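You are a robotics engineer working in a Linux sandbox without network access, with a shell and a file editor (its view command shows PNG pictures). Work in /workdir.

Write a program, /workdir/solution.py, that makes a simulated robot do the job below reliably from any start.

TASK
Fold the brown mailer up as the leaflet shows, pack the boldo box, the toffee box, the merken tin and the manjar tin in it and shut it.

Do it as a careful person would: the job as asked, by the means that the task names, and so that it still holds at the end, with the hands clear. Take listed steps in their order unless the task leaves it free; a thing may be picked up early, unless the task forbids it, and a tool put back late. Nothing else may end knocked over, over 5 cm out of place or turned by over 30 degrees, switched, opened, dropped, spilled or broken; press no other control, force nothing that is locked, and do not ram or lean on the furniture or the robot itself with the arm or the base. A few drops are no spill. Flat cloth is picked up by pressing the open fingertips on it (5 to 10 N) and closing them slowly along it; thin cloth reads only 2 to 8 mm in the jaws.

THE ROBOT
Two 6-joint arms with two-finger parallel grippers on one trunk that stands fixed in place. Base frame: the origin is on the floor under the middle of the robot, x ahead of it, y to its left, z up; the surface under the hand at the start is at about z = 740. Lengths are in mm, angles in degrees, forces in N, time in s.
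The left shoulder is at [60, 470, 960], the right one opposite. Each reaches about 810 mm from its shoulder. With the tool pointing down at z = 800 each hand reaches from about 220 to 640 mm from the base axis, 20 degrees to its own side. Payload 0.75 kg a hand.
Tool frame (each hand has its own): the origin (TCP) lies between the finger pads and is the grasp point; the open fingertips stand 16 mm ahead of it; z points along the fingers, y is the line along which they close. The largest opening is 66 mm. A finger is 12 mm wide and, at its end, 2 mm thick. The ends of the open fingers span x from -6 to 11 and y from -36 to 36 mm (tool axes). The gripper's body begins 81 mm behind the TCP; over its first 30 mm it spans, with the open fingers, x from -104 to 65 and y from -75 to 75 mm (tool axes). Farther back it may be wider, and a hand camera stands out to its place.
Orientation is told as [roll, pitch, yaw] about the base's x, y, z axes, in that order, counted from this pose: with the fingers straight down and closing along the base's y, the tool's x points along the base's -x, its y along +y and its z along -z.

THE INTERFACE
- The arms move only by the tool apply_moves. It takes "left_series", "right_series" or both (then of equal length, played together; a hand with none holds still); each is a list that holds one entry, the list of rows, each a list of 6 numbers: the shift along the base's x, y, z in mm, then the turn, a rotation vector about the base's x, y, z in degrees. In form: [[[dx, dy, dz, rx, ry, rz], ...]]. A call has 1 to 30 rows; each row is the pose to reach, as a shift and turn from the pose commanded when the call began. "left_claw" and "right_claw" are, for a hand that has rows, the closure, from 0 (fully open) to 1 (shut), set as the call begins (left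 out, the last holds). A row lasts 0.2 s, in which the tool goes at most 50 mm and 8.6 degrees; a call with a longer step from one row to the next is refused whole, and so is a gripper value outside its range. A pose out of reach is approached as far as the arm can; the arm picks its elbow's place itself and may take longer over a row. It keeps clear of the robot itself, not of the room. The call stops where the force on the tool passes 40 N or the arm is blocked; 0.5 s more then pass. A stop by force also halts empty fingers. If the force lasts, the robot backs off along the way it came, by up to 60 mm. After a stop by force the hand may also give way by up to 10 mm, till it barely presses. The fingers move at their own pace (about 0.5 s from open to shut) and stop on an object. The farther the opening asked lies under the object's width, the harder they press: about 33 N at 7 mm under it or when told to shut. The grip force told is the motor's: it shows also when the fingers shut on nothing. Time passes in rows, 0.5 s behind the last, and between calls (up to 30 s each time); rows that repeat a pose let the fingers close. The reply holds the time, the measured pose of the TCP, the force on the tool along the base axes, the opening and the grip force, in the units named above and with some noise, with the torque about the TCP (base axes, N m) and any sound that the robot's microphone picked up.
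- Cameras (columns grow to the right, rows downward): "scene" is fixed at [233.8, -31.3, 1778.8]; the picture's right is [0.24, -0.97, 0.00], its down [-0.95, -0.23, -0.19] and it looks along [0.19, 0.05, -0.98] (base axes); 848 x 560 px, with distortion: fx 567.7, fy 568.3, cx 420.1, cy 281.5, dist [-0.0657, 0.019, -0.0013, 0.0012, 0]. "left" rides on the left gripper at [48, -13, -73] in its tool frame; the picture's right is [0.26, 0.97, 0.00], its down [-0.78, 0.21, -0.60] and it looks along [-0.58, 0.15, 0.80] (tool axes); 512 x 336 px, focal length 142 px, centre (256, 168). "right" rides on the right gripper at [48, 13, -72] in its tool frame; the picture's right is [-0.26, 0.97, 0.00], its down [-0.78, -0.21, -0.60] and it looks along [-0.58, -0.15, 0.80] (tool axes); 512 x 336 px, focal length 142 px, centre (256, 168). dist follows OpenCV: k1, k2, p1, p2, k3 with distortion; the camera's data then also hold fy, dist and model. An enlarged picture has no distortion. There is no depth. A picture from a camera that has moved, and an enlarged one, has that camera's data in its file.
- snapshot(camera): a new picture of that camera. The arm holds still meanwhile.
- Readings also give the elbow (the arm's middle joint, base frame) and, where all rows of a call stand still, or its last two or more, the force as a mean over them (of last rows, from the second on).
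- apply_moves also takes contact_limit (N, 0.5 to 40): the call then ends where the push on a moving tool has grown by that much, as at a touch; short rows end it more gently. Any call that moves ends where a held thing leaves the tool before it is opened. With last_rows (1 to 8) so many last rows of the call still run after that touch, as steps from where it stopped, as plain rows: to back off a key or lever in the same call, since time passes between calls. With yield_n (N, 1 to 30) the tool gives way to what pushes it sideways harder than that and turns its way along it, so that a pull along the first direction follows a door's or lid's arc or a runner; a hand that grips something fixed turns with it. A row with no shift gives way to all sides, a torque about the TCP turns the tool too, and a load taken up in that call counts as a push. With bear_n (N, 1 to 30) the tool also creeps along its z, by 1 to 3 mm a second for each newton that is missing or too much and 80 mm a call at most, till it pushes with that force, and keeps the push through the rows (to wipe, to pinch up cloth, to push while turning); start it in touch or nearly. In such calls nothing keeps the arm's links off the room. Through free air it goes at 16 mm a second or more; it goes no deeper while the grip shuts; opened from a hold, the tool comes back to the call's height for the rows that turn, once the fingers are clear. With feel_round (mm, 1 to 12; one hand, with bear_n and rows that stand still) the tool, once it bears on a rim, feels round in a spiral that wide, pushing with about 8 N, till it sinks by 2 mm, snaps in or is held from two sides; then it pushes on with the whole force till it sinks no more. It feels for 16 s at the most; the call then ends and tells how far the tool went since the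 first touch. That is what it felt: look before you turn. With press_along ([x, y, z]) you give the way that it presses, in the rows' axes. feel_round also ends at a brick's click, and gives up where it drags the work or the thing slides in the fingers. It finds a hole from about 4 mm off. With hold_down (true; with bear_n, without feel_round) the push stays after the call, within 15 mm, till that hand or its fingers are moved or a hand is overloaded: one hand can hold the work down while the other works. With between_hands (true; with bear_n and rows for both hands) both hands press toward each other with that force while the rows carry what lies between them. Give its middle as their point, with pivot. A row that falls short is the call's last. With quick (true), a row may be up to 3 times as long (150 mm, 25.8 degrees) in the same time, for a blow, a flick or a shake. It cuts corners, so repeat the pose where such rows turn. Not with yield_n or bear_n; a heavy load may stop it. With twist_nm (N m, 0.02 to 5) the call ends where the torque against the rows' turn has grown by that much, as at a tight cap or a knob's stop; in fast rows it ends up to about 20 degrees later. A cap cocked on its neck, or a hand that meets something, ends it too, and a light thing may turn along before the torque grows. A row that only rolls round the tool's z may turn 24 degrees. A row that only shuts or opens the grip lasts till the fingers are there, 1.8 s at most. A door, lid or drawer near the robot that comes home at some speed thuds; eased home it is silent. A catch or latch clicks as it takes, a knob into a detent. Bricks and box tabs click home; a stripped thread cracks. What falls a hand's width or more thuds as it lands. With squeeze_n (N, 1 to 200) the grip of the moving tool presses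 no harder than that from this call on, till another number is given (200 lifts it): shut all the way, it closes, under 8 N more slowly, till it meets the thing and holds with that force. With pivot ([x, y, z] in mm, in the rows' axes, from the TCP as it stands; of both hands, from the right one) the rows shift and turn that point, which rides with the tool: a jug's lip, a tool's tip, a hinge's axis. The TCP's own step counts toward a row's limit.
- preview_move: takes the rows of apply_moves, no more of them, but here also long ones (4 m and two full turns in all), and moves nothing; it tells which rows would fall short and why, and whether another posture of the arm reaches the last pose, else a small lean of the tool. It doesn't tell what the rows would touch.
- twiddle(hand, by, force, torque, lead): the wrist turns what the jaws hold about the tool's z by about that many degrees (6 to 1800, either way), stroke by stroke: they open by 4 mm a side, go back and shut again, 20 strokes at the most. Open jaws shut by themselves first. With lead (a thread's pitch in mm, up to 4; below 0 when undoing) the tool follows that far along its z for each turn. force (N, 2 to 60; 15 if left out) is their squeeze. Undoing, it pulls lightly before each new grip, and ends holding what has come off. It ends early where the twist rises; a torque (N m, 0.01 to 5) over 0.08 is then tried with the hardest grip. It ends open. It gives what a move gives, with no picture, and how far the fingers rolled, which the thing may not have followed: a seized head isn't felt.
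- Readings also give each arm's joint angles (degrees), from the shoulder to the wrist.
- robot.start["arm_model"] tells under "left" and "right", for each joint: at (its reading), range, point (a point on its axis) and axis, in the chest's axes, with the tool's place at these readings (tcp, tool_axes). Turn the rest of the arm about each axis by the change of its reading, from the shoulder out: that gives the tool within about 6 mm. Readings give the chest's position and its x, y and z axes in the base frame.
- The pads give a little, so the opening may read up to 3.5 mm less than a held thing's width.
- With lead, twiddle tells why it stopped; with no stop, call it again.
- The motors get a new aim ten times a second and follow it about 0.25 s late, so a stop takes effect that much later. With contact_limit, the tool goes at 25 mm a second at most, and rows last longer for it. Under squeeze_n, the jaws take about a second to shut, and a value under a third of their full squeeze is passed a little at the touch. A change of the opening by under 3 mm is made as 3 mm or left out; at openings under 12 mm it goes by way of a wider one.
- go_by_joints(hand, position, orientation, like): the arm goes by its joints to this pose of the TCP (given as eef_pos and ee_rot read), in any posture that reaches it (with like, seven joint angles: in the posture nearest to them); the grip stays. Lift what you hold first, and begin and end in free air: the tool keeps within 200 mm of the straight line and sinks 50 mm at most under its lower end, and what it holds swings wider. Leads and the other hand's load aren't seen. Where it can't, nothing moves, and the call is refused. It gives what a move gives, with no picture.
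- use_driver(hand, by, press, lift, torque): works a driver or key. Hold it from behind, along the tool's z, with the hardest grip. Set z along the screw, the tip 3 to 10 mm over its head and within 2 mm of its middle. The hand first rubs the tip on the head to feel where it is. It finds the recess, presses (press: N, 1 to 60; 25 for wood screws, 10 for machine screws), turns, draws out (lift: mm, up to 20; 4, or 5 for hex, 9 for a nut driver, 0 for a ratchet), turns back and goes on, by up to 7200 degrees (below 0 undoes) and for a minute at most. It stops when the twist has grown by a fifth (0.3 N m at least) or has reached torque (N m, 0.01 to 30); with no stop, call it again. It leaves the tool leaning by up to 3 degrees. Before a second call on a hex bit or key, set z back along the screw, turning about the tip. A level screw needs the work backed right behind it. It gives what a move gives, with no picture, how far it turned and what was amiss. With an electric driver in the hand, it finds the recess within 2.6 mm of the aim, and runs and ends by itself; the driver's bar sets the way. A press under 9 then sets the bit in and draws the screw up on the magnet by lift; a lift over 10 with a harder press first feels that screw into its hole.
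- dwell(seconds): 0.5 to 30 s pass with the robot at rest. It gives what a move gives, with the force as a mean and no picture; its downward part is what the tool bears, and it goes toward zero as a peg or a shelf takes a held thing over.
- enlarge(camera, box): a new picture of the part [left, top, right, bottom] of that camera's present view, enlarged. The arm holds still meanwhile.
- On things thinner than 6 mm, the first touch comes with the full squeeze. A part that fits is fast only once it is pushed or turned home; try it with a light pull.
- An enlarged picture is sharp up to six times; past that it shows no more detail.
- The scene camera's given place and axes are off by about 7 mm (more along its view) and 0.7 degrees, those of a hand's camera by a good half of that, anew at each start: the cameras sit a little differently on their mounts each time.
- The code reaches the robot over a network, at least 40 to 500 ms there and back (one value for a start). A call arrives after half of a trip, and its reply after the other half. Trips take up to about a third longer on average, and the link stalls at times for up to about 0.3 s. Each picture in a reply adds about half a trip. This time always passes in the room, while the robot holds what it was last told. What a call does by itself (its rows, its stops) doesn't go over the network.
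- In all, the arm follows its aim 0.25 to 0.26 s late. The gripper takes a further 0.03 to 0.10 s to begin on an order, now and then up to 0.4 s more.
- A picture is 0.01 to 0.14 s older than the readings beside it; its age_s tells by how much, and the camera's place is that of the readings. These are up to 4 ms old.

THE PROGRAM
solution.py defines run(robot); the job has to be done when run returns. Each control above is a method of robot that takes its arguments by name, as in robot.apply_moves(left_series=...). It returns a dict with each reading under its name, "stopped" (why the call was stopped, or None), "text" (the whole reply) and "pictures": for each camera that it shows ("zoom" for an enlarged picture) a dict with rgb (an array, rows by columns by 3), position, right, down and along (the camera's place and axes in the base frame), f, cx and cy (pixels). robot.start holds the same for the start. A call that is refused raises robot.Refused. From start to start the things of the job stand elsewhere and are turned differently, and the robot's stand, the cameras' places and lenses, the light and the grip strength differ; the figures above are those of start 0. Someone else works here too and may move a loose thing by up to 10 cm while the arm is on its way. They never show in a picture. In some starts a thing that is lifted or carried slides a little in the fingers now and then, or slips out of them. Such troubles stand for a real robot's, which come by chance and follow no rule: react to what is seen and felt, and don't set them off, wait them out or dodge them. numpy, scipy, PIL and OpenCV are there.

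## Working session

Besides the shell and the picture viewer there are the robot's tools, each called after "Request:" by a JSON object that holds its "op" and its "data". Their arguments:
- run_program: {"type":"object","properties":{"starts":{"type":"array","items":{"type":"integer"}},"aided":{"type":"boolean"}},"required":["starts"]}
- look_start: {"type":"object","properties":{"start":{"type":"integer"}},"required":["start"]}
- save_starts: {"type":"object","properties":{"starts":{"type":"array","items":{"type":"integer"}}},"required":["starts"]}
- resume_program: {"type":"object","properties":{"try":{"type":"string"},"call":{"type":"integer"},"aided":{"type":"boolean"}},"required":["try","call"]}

Start 0 reads:
t: 0.0
left_eef_pos: [363.7, 205.0, 1035.5]
left_ee_rot: [0.5, 0.6, -0.3]
left_contact_force: [1.5, -1.3, -0.3]
left_wrist_torque: [0.01, 0.01, -0.03]
left_gripper_width: 66.1
left_grip_force: 0.1
left_joint angles: [41.1, 9.2, 0.0, 83.0, 0.0, 88.7, 40.8]
left_elbow: [140.0, 399.9, 1247.0]
right_eef_pos: [333.4, -112.6, 996.2]
right_ee_rot: [-0.7, 0.6, 0.2]
right_contact_force: [-0.3, -0.2, 0.3]
right_wrist_torque: [-0.02, 0.04, 0.02]
right_gripper_width: 66.1
right_grip_force: 0.1
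right_joint angles: [52.5, 19.1, 0.0, 76.3, 0.1, 85.6, 52.3]
right_elbow: [154.0, -347.1, 1224.1]
chest position: [-0.2, -0.1, 960.1]
chest axes: [[1.0, 0.0, 0.0], [0.0, 1.0, 0.0], [0.0, 0.0, 1.0]]
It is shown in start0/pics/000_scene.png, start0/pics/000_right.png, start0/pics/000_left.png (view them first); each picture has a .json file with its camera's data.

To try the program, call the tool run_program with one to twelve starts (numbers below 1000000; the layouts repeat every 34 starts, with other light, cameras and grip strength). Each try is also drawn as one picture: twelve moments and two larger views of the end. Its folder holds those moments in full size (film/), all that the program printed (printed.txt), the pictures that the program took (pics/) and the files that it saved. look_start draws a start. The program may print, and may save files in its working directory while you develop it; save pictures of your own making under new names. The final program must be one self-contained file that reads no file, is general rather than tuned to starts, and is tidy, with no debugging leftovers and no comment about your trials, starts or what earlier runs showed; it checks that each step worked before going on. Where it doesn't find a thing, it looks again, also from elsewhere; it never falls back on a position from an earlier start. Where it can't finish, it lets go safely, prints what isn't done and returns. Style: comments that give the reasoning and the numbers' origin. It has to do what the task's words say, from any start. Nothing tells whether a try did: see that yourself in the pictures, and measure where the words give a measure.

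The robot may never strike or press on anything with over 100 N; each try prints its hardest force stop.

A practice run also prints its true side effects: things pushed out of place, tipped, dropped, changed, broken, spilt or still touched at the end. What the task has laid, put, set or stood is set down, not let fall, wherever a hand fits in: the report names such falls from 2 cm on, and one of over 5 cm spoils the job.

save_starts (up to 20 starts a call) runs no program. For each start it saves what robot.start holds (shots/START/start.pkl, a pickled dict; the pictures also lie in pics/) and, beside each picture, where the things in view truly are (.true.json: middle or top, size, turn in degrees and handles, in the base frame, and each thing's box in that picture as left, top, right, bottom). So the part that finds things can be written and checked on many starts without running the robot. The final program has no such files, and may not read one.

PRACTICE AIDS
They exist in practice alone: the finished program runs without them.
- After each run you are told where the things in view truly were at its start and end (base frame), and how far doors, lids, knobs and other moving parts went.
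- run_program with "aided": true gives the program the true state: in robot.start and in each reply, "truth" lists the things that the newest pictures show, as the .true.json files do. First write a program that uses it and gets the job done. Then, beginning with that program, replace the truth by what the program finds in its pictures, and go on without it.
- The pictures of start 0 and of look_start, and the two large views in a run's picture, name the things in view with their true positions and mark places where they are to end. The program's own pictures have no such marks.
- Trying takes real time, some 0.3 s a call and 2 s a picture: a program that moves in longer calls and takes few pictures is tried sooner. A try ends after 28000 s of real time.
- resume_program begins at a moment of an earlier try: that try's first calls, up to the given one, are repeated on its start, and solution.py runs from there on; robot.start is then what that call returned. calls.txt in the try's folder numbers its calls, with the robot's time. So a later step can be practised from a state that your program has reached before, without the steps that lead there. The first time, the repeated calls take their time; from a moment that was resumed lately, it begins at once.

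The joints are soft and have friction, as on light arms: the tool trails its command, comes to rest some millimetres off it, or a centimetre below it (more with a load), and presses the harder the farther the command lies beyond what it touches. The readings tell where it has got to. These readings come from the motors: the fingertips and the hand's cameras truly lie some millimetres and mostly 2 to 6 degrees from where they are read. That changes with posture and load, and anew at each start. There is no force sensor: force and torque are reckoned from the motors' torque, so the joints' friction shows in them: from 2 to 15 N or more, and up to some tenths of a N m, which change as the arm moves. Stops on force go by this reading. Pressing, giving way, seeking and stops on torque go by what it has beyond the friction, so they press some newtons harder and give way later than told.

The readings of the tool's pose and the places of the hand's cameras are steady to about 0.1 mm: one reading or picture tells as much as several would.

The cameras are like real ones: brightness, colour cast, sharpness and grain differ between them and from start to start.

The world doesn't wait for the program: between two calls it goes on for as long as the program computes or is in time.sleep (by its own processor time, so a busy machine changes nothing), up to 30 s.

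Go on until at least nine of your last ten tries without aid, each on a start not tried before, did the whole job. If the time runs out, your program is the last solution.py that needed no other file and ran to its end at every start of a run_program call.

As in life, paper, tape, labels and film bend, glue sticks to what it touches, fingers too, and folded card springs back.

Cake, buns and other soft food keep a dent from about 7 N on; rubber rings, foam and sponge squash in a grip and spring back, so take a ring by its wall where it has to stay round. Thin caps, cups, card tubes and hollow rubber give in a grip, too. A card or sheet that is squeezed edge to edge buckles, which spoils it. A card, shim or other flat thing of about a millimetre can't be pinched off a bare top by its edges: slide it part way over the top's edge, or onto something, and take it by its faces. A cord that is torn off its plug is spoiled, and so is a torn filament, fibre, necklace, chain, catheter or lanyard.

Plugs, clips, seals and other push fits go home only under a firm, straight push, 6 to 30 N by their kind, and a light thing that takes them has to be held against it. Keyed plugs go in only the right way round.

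```bash
cd /workdir && ls -laR . | head -50 && cat start0/pics/*.json; nproc; free -g; python3 -c "import numpy, scipy, cv2, PIL; print(numpy.__version__, scipy.__version__, cv2.__version__, PIL.__version__)"; python3 --version
```

```text
.:
total 16
drwxr-xr-x  4 agent agent 4096 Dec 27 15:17 .
drwxr-xr-x 22 root  root  4096 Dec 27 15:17 ..
drwxr-xr-x  2 agent agent 4096 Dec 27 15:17 pics
drwxr-xr-x  3 agent agent 4096 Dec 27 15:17 start0

./pics:
total 8
drwxr-xr-x 2 agent agent 4096 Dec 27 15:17 .
drwxr-xr-x 4 agent agent 4096 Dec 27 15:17 ..

./start0:
total 12
drwxr-xr-x 3 agent agent 4096 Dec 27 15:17 .
drwxr-xr-x 4 agent agent 4096 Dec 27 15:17 ..
drwxr-xr-x 2 agent agent 4096 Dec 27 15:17 pics

./start0/pics:
total 1264
drwxr-xr-x 2 agent agent   4096 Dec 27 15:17 .
drwxr-xr-x 3 agent agent   4096 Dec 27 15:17 ..
-rw-r--r-- 1 agent agent    195 Jan  1  1970 000_left.json
-rw-r--r-- 1 agent agent 256335 Jan  1  1970 000_left.png
-rw-r--r-- 1 agent agent    198 Jan  1  1970 000_right.json
-rw-r--r-- 1 agent agent 265918 Jan  1  1970 000_right.png
-rw-r--r-- 1 agent agent    274 Jan  1  1970 000_scene.json
-rw-r--r-- 1 agent agent 748669 Jan  1  1970 000_scene.png
{"position": [316.3, 191.3, 1108.3], "right": [-0.2507, 0.968, 0.0114], "down": [0.7831, 0.1959, 0.5902], "along": [0.5691, 0.1569, -0.8072], "f": 142.1, "cx": 256.0, "cy": 168.0, "age_s": 0.036}{"position": [285.3, -99.5, 1069.5], "right": [0.2534, 0.9672, -0.0148], "down": [0.7824, -0.1959, 0.5911], "along": [0.5689, -0.1614, -0.8064], "f": 142.1, "cx": 256.0, "cy": 168.0, "age_s": 0.028}{"position": [233.8, -31.3, 1778.8], "right": [0.2387, -0.9711, 0.0], "down": [-0.9525, -0.2341, -0.1946], "along": [0.1889, 0.0464, -0.9809], "f": 567.7, "cx": 420.1, "cy": 281.5, "fy": 568.3, "dist": [-0.0657, 0.019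, -0.0013, 0.0012, 0], "model": "radial", "age_s": 0.022}2
               total        used        free      shared  buff/cache   available
Mem:               3           0           3           0           0           3
Swap:              0           0           0
2.3.5 1.16.1 4.12.0 12.3.0
Python 3.13.15
```

View /workdir/start0/pics/000_scene.png

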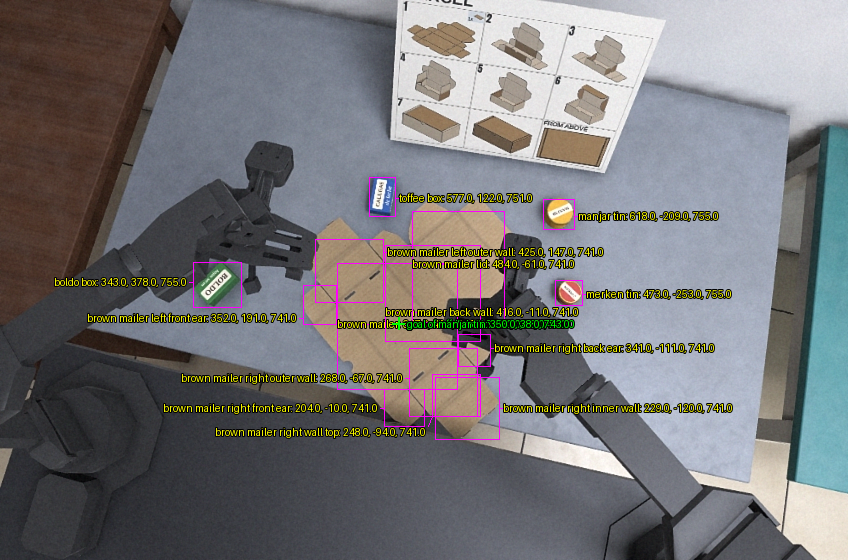

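View /workdir/start0/pics/000_right.png

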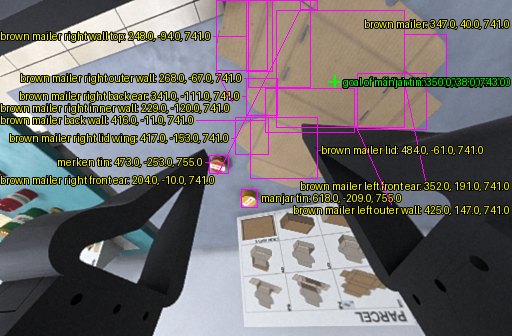

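View /workdir/start0/pics/000_left.png

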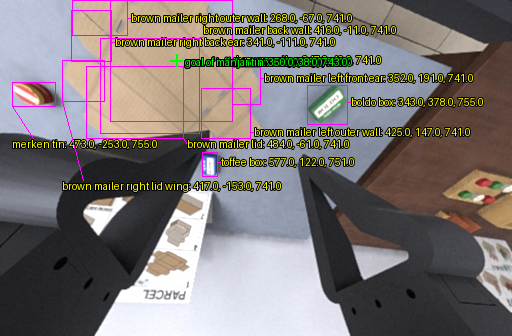

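Request:
{"op": "save_starts", "data": {"starts": [0,1,2,3,4,5,6,7,8,9,10,11,12,13,14,15,16,17,18,19]}}

```text
shots/0: start.pkl, pics/000_scene.true.json, pics/000_right.true.json, pics/000_left.true.json
shots/1: start.pkl, pics/000_scene.true.json, pics/000_right.true.json, pics/000_left.true.json
shots/2: start.pkl, pics/000_scene.true.json, pics/000_right.true.json, pics/000_left.true.json
shots/3: start.pkl, pics/000_scene.true.json, pics/000_right.true.json, pics/000_left.true.json
shots/4: start.pkl, pics/000_scene.true.json, pics/000_right.true.json, pics/000_left.true.json
shots/5: start.pkl, pics/000_scene.true.json, pics/000_right.true.json, pics/000_left.true.json
shots/6: start.pkl, pics/000_scene.true.json, pics/000_right.true.json, pics/000_left.true.json
shots/7: start.pkl, pics/000_scene.true.json, pics/000_right.true.json, pics/000_left.true.json
shots/8: start.pkl, pics/000_scene.true.json, pics/000_right.true.json, pics/000_left.true.json
shots/9: start.pkl, pics/000_scene.true.json, pics/000_right.true.json, pics/000_left.true.json
shots/10: start.pkl, pics/000_scene.true.json, pics/000_right.true.json, pics/000_left.true.json
shots/11: start.pkl, pics/000_scene.true.json, pics/000_right.true.json, pics/000_left.true.json
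shots/12: start.pkl, pics/000_scene.true.json, pics/000_right.true.json, pics/000_left.true.json
shots/13: start.pkl, pics/000_scene.true.json, pics/000_right.true.json, pics/000_left.true.json
shots/14: start.pkl, pics/000_scene.true.json, pics/000_right.true.json, pics/000_left.true.json
shots/15: start.pkl, pics/000_scene.true.json, pics/000_right.true.json, pics/000_left.true.json
shots/16: start.pkl, pics/000_scene.true.json, pics/000_right.true.json, pics/000_left.true.json
shots/17: start.pkl, pics/000_scene.true.json, pics/000_right.true.json, pics/000_left.true.json
shots/18: start.pkl, pics/000_scene.true.json, pics/000_right.true.json, pics/000_left.true.json
shots/19: start.pkl, pics/000_scene.true.json, pics/000_right.true.json, pics/000_left.true.json
```

Request:
{"op": "save_starts", "data": {"starts": [20,21,22,23,24,25,26,27,28,29,30,31,32,33,34,35]}}

```text
shots/20: start.pkl, pics/000_scene.true.json, pics/000_right.true.json, pics/000_left.true.json
shots/21: start.pkl, pics/000_scene.true.json, pics/000_right.true.json, pics/000_left.true.json
shots/22: start.pkl, pics/000_scene.true.json, pics/000_right.true.json, pics/000_left.true.json
shots/23: start.pkl, pics/000_scene.true.json, pics/000_right.true.json, pics/000_left.true.json
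shots/24: start.pkl, pics/000_scene.true.json, pics/000_right.true.json, pics/000_left.true.json
shots/25: start.pkl, pics/000_scene.true.json, pics/000_right.true.json, pics/000_left.true.json
shots/26: start.pkl, pics/000_scene.true.json, pics/000_right.true.json, pics/000_left.true.json
shots/27: start.pkl, pics/000_scene.true.json, pics/000_right.true.json, pics/000_left.true.json
shots/28: start.pkl, pics/000_scene.true.json, pics/000_right.true.json, pics/000_left.true.json
shots/29: start.pkl, pics/000_scene.true.json, pics/000_right.true.json, pics/000_left.true.json
shots/30: start.pkl, pics/000_scene.true.json, pics/000_right.true.json, pics/000_left.true.json
shots/31: start.pkl, pics/000_scene.true.json, pics/000_right.true.json, pics/000_left.true.json
shots/32: start.pkl, pics/000_scene.true.json, pics/000_right.true.json, pics/000_left.true.json
shots/33: start.pkl, pics/000_scene.true.json, pics/000_right.true.json, pics/000_left.true.json
shots/34: start.pkl, pics/000_scene.true.json, pics/000_right.true.json, pics/000_left.true.json
shots/35: start.pkl, pics/000_scene.true.json, pics/000_right.true.json, pics/000_left.true.json
```

```bash
cd /workdir && ls -la shots/0 shots/0/pics && python3 -c "
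import json,pickle
d=json.load(open('shots/0/pics/000_scene.true.json'))
print(json.dumps(d)[:8000])
s=pickle.load(open('shots/0/start.pkl','rb'))
for k,v in s.items():
    if k=='pictures':
        for c,p in v.items(): print(c,{a:(b if a!='rgb' else b.shape) for a,b in p.items()})
    else: print(k,v)
"
```

```text
shots/0:
total 2416
drwxr-xr-x  3 agent agent    4096 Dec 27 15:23 .
drwxr-xr-x 38 agent agent    4096 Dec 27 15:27 ..
drwxr-xr-x  2 agent agent    4096 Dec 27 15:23 pics
-rw-r--r--  1 agent agent 2461582 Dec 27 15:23 start.pkl

shots/0/pics:
total 1280
drwxr-xr-x 2 agent agent   4096 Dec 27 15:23 .
drwxr-xr-x 3 agent agent   4096 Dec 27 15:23 ..
-rw-r--r-- 1 agent agent    195 Jan  1  1970 000_left.json
-rw-r--r-- 1 agent agent 246167 Jan  1  1970 000_left.png
-rw-r--r-- 1 agent agent   3211 Jan  1  1970 000_left.true.json
-rw-r--r-- 1 agent agent    198 Jan  1  1970 000_right.json
-rw-r--r-- 1 agent agent 250743 Jan  1  1970 000_right.png
-rw-r--r-- 1 agent agent   3270 Jan  1  1970 000_right.true.json
-rw-r--r-- 1 agent agent    274 Jan  1  1970 000_scene.json
-rw-r--r-- 1 agent agent 770876 Jan  1  1970 000_scene.png
-rw-r--r-- 1 agent agent   3318 Jan  1  1970 000_scene.true.json
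{"time_s": 0.0, "things": [{"name": "brown mailer", "centre": [347.0, 40.0, 741.0], "size": [206.0, 113.0, 3.0], "yaw": -126.0, "tilt": 0, "foot_top_z": [740.0, 743.0], "box": [337, 263, 457, 389]}, {"name": "boldo box", "centre": [343.0, 378.0, 755.0], "size": [70.0, 42.0, 30.0], "yaw": 150.0, "tilt": 0, "foot_top_z": [740.0, 770.0], "box": [193, 262, 241, 307]}, {"name": "brown mailer inside", "top": [350.0, 38.0, 743.0], "size": [162.0, 86.0], "yaw": -126.0}, {"name": "toffee box", "centre": [577.0, 122.0, 751.0], "size": [66.0, 40.0, 22.0], "yaw": 4.0, "tilt": 0, "foot_top_z": [740.0, 762.0], "box": [369, 177, 395, 216]}, {"name": "merken tin", "centre": [473.0, -253.0, 755.0], "size": [42.0, 42.0, 30.0], "yaw": -121.0, "tilt": 0, "foot_top_z": [740.0, 770.0], "box": [555, 280, 582, 305]}, {"name": "manjar tin", "centre": [618.0, -209.0, 755.0], "size": [50.0, 50.0, 30.0], "yaw": 127.0, "tilt": 0, "foot_top_z": [740.0, 770.0], "box": [543, 199, 574, 229]}, {"name": "brown mailer right back ear", "centre": [341.0, -111.0, 741.0], "handles": [[326.0, -124.0, 741.0]], "moves": "turns", "axis": [-0.81, 0.59, 0.0], "pivot": [357.0, -92.0, 741.0], "now": 0.0, "shut_open": [90.0, 0.0], "box": [458, 334, 490, 366]}, {"name": "brown mailer right outer wall", "centre": [268.0, -67.0, 741.0], "moves": "turns", "axis": [-0.81, 0.59, 0.0], "pivot": [285.0, -43.0, 741.0], "now": -0.0, "shut_open": [90.0, 0.0], "box": [409, 348, 477, 416]}, {"name": "brown mailer right wall top", "centre": [248.0, -94.0, 741.0], "moves": "turns", "axis": [-0.81, 0.59, 0.0], "pivot": [250.0, -91.0, 741.0], "now": 0.0, "shut_open": [90.0, 0.0], "box": [432, 374, 480, 416]}, {"name": "brown mailer right lid wing", "centre": [417.0, -153.0, 741.0], "handles": [[415.0, -176.0, 741.0]], "moves": "turns",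 "axis": [-0.81, 0.59, 0.0], "pivot": [428.0, -134.0, 741.0], "now": 0.0, "shut_open": [90.0, 0.0]}, {"name": "brown mailer right inner wall", "centre": [229.0, -120.0, 741.0], "handles": [[217.0, -137.0, 741.0]], "moves": "turns", "axis": [-0.81, 0.59, 0.0], "pivot": [246.0, -96.0, 741.0], "now": 0.0, "shut_open": [90.0, 0.0], "box": [435, 377, 499, 439]}, {"name": "brown mailer back wall", "centre": [416.0, -11.0, 741.0], "moves": "turns", "axis": [-0.59, -0.81, 0.0], "pivot": [392.0, 7.0, 741.0], "now": -0.0, "shut_open": [90.0, 0.0], "box": [385, 245, 480, 341]}, {"name": "brown mailer left front ear", "centre": [352.0, 191.0, 741.0], "handles": [[367.0, 204.0, 741.0]], "moves": "turns", "axis": [0.81, -0.59, 0.0], "pivot": [336.0, 172.0, 741.0], "now": -0.0, "shut_open": [90.0, 0.0], "box": [303, 285, 336, 324]}, {"name": "brown mailer lid", "centre": [484.0, -61.0, 741.0], "moves": "turns", "axis": [-0.59, -0.81, 0.0], "pivot": [440.0, -28.0, 741.0], "now": -0.0, "shut_open": [90.0, 0.0], "box": [412, 211, 504, 322]}, {"name": "brown mailer right front ear", "centre": [204.0, -10.0, 741.0], "handles": [[196.0, -28.0, 741.0]], "moves": "turns", "axis": [-0.81, 0.59, 0.0], "pivot": [218.0, 11.0, 741.0], "now": -0.0, "shut_open": [90.0, 0.0], "box": [384, 389, 424, 426]}, {"name": "brown mailer left outer wall", "centre": [425.0, 147.0, 741.0], "moves": "turns", "axis": [0.81, -0.59, 0.0], "pivot": [408.0, 123.0, 741.0], "now": -0.0, "shut_open": [90.0, 0.0], "box": [315, 239, 383, 302]}]}
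stopped None
text t: 0.0
left_eef_pos: [363.7, 205.0, 1035.5]
left_ee_rot: [0.5, 0.6, -0.3]
left_contact_force: [1.5, -1.3, -0.3]
left_wrist_torque: [0.01, 0.01, -0.03]
left_gripper_width: 66.1
left_grip_force: 0.1
left_joint angles: [41.1, 9.2, 0.0, 83.0, 0.0, 88.7, 40.8]
left_elbow: [140.0, 399.9, 1247.0]
right_eef_pos: [333.4, -112.6, 996.2]
right_ee_rot: [-0.7, 0.6, 0.2]
right_contact_force: [-0.3, -0.2, 0.3]
right_wrist_torque: [-0.02, 0.04, 0.02]
right_gripper_width: 66.1
right_grip_force: 0.1
right_joint angles: [52.5, 19.1, 0.0, 76.3, 0.1, 85.6, 52.3]
right_elbow: [154.0, -347.1, 1224.1]
chest position: [-0.2, -0.1, 960.1]
chest axes: [[1.0, 0.0, 0.0], [0.0, 1.0, 0.0], [0.0, 0.0, 1.0]]
t 0.0
left_eef_pos [363.7, 205.0, 1035.5]
left_ee_rot [0.5, 0.6, -0.3]
left_contact_force [1.5, -1.3, -0.3]
left_wrist_torque [0.01, 0.01, -0.03]
left_gripper_width 66.1
left_grip_force 0.1
left_joint angles [41.1, 9.2, 0.0, 83.0, 0.0, 88.7, 40.8]
left_elbow [140.0, 399.9, 1247.0]
right_eef_pos [333.4, -112.6, 996.2]
right_ee_rot [-0.7, 0.6, 0.2]
right_contact_force [-0.3, -0.2, 0.3]
right_wrist_torque [-0.02, 0.04, 0.02]
right_gripper_width 66.1
right_grip_force 0.1
right_joint angles [52.5, 19.1, 0.0, 76.3, 0.1, 85.6, 52.3]
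right_elbow [154.0, -347.1, 1224.1]
chest position [-0.2, -0.1, 960.1]
chest axes [[1.0, 0.0, 0.0], [0.0, 1.0, 0.0], [0.0, 0.0, 1.0]]
scene {'position': array([ 233.8,  -31.3, 1778.8]), 'right': array([ 0.2387, -0.9711,  0.    ]), 'down': array([-0.9525, -0.2341, -0.1946]), 'along': array([ 0.1889,  0.0464, -0.9809]), 'f': 567.7, 'cx': 420.1, 'cy': 281.5, 'fy': 568.3, 'dist': array([-0.0657,  0.019 , -0.0013,  0.0012,  0.    ]), 'model': 'radial', 'age_s': 0.022, 'rgb': (560, 848, 3)}
right {'position': array([ 285.3,  -99.5, 1069.5]), 'right': array([ 0.2534,  0.9672, -0.0148]), 'down': array([ 0.7824, -0.1959,  0.5911]), 'along': array([ 0.5689, -0.1614, -0.8064]), 'f': 142.1, 'cx': 256.0, 'cy': 168.0, 'age_s': 0.028, 'rgb': (336, 512, 3)}
left {'position': array([ 316.3,  191.3, 1108.3]), 'right': array([-0.2507,  0.968 ,  0.0114]), 'down': array([0.7831, 0.1959, 0.5902]), 'along': array([ 0.5691,  0.1569, -0.8072]), 'f': 142.1, 'cx': 256.0, 'cy': 168.0, 'age_s': 0.036, 'rgb': (336, 512, 3)}
arm_model {'left': {'at': [41.11, 9.16, 0.0, 83.05, 0.03, 88.68, 40.79], 'range': [[-175.0, 175.0], [-104.0, 70.0], [0.0, 0.0], [2.0, 178.0], [-175.0, 175.0], [-105.0, 126.0], [-175.0, 175.0]], 'point': [[60.0, 470.0, -48.1], [60.0, 470.0, 0.0], [60.0, 470.0, 0.0], [140.3, 400.0, 286.7], [290.9, 268.6, 279.0], [366.1, 202.9, 275.2], [364.9, 203.9, 170.4]], 'axis': [[0.0, 0.0, -1.0], [0.6575, 0.7535, 0.0], [0.0, 0.0, 0.0], [0.6575, 0.7535, 0.0], [-0.7529, 0.657, 0.0384], [0.6575, 0.7535, -0.0006], [0.0119, -0.0096, 0.9999]], 'slides': [False, False, False, False, False, False, False], 'tcp': [363.8, 204.8, 75.4], 'tool_axes': [[-0.9999, 0.0046, 0.0112], [0.0047, 0.9999, 0.0096], [-0.0112, 0.0096, -0.9999]]}, 'right': {'at': [52.55, 19.13, 0.0, 76.25, 0.1, 85.57, 52.28], 'range': [[-175.0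, 175.0], [-104.0, 70.0], [0.0, 0.0], [2.0, 178.0], [-175.0, 175.0], [-105.0, 126.0], [-175.0, 175.0]], 'point': [[60.0, -470.0, -48.0], [60.0, -470.0, 0.0], [60.0, -470.0, 0.0], [154.0, -347.3, 263.9], [275.1, -189.2, 245.1], [335.6, -110.2, 235.7], [334.4, -111.5, 131.0]], 'axis': [[0.0, 0.0, 1.0], [-0.7938, 0.6081, 0.0], [0.0, 0.0, 0.0], [-0.7938, 0.6081, 0.0], [0.6055, 0.7903, -0.0939], [-0.7937, 0.6083, 0.0018], [-0.0116, -0.0121, -0.9999]], 'slides': [False, False, False, False, False, False, False], 'tcp': [333.4, -112.6, 36.0], 'tool_axes': [[-0.9999, -0.0036, 0.0108], [-0.0038, 0.9999, -0.0121], [-0.0108, -0.0121, -0.9999]]}}
```

```bash
cd /workdir && mkdir -p tmp && python3 -c "
import cv2,numpy as np
for k in range(3):
    ims=[cv2.resize(cv2.imread(f'shots/{i}/pics/000_scene.png'),(636,420),interpolation=cv2.INTER_AREA) for i in range(k*12,k*12+12)]
    for i,im in enumerate(ims): cv2.putText(im,str(k*12+i),(5,25),0,0.9,(0,255,255),2)
    cv2.imwrite(f'tmp/m{k}.png',np.vstack([np.hstack(ims[j*3:j*3+3]) for j in range(4)]))
im=cv2.imread('shots/0/pics/000_scene.png')
cv2.imwrite('tmp/leaf.png',cv2.resize(im[0:190,380:680],None,fx=5,fy=5,interpolation=cv2.INTER_CUBIC))
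"
```

```text
(no output)
```

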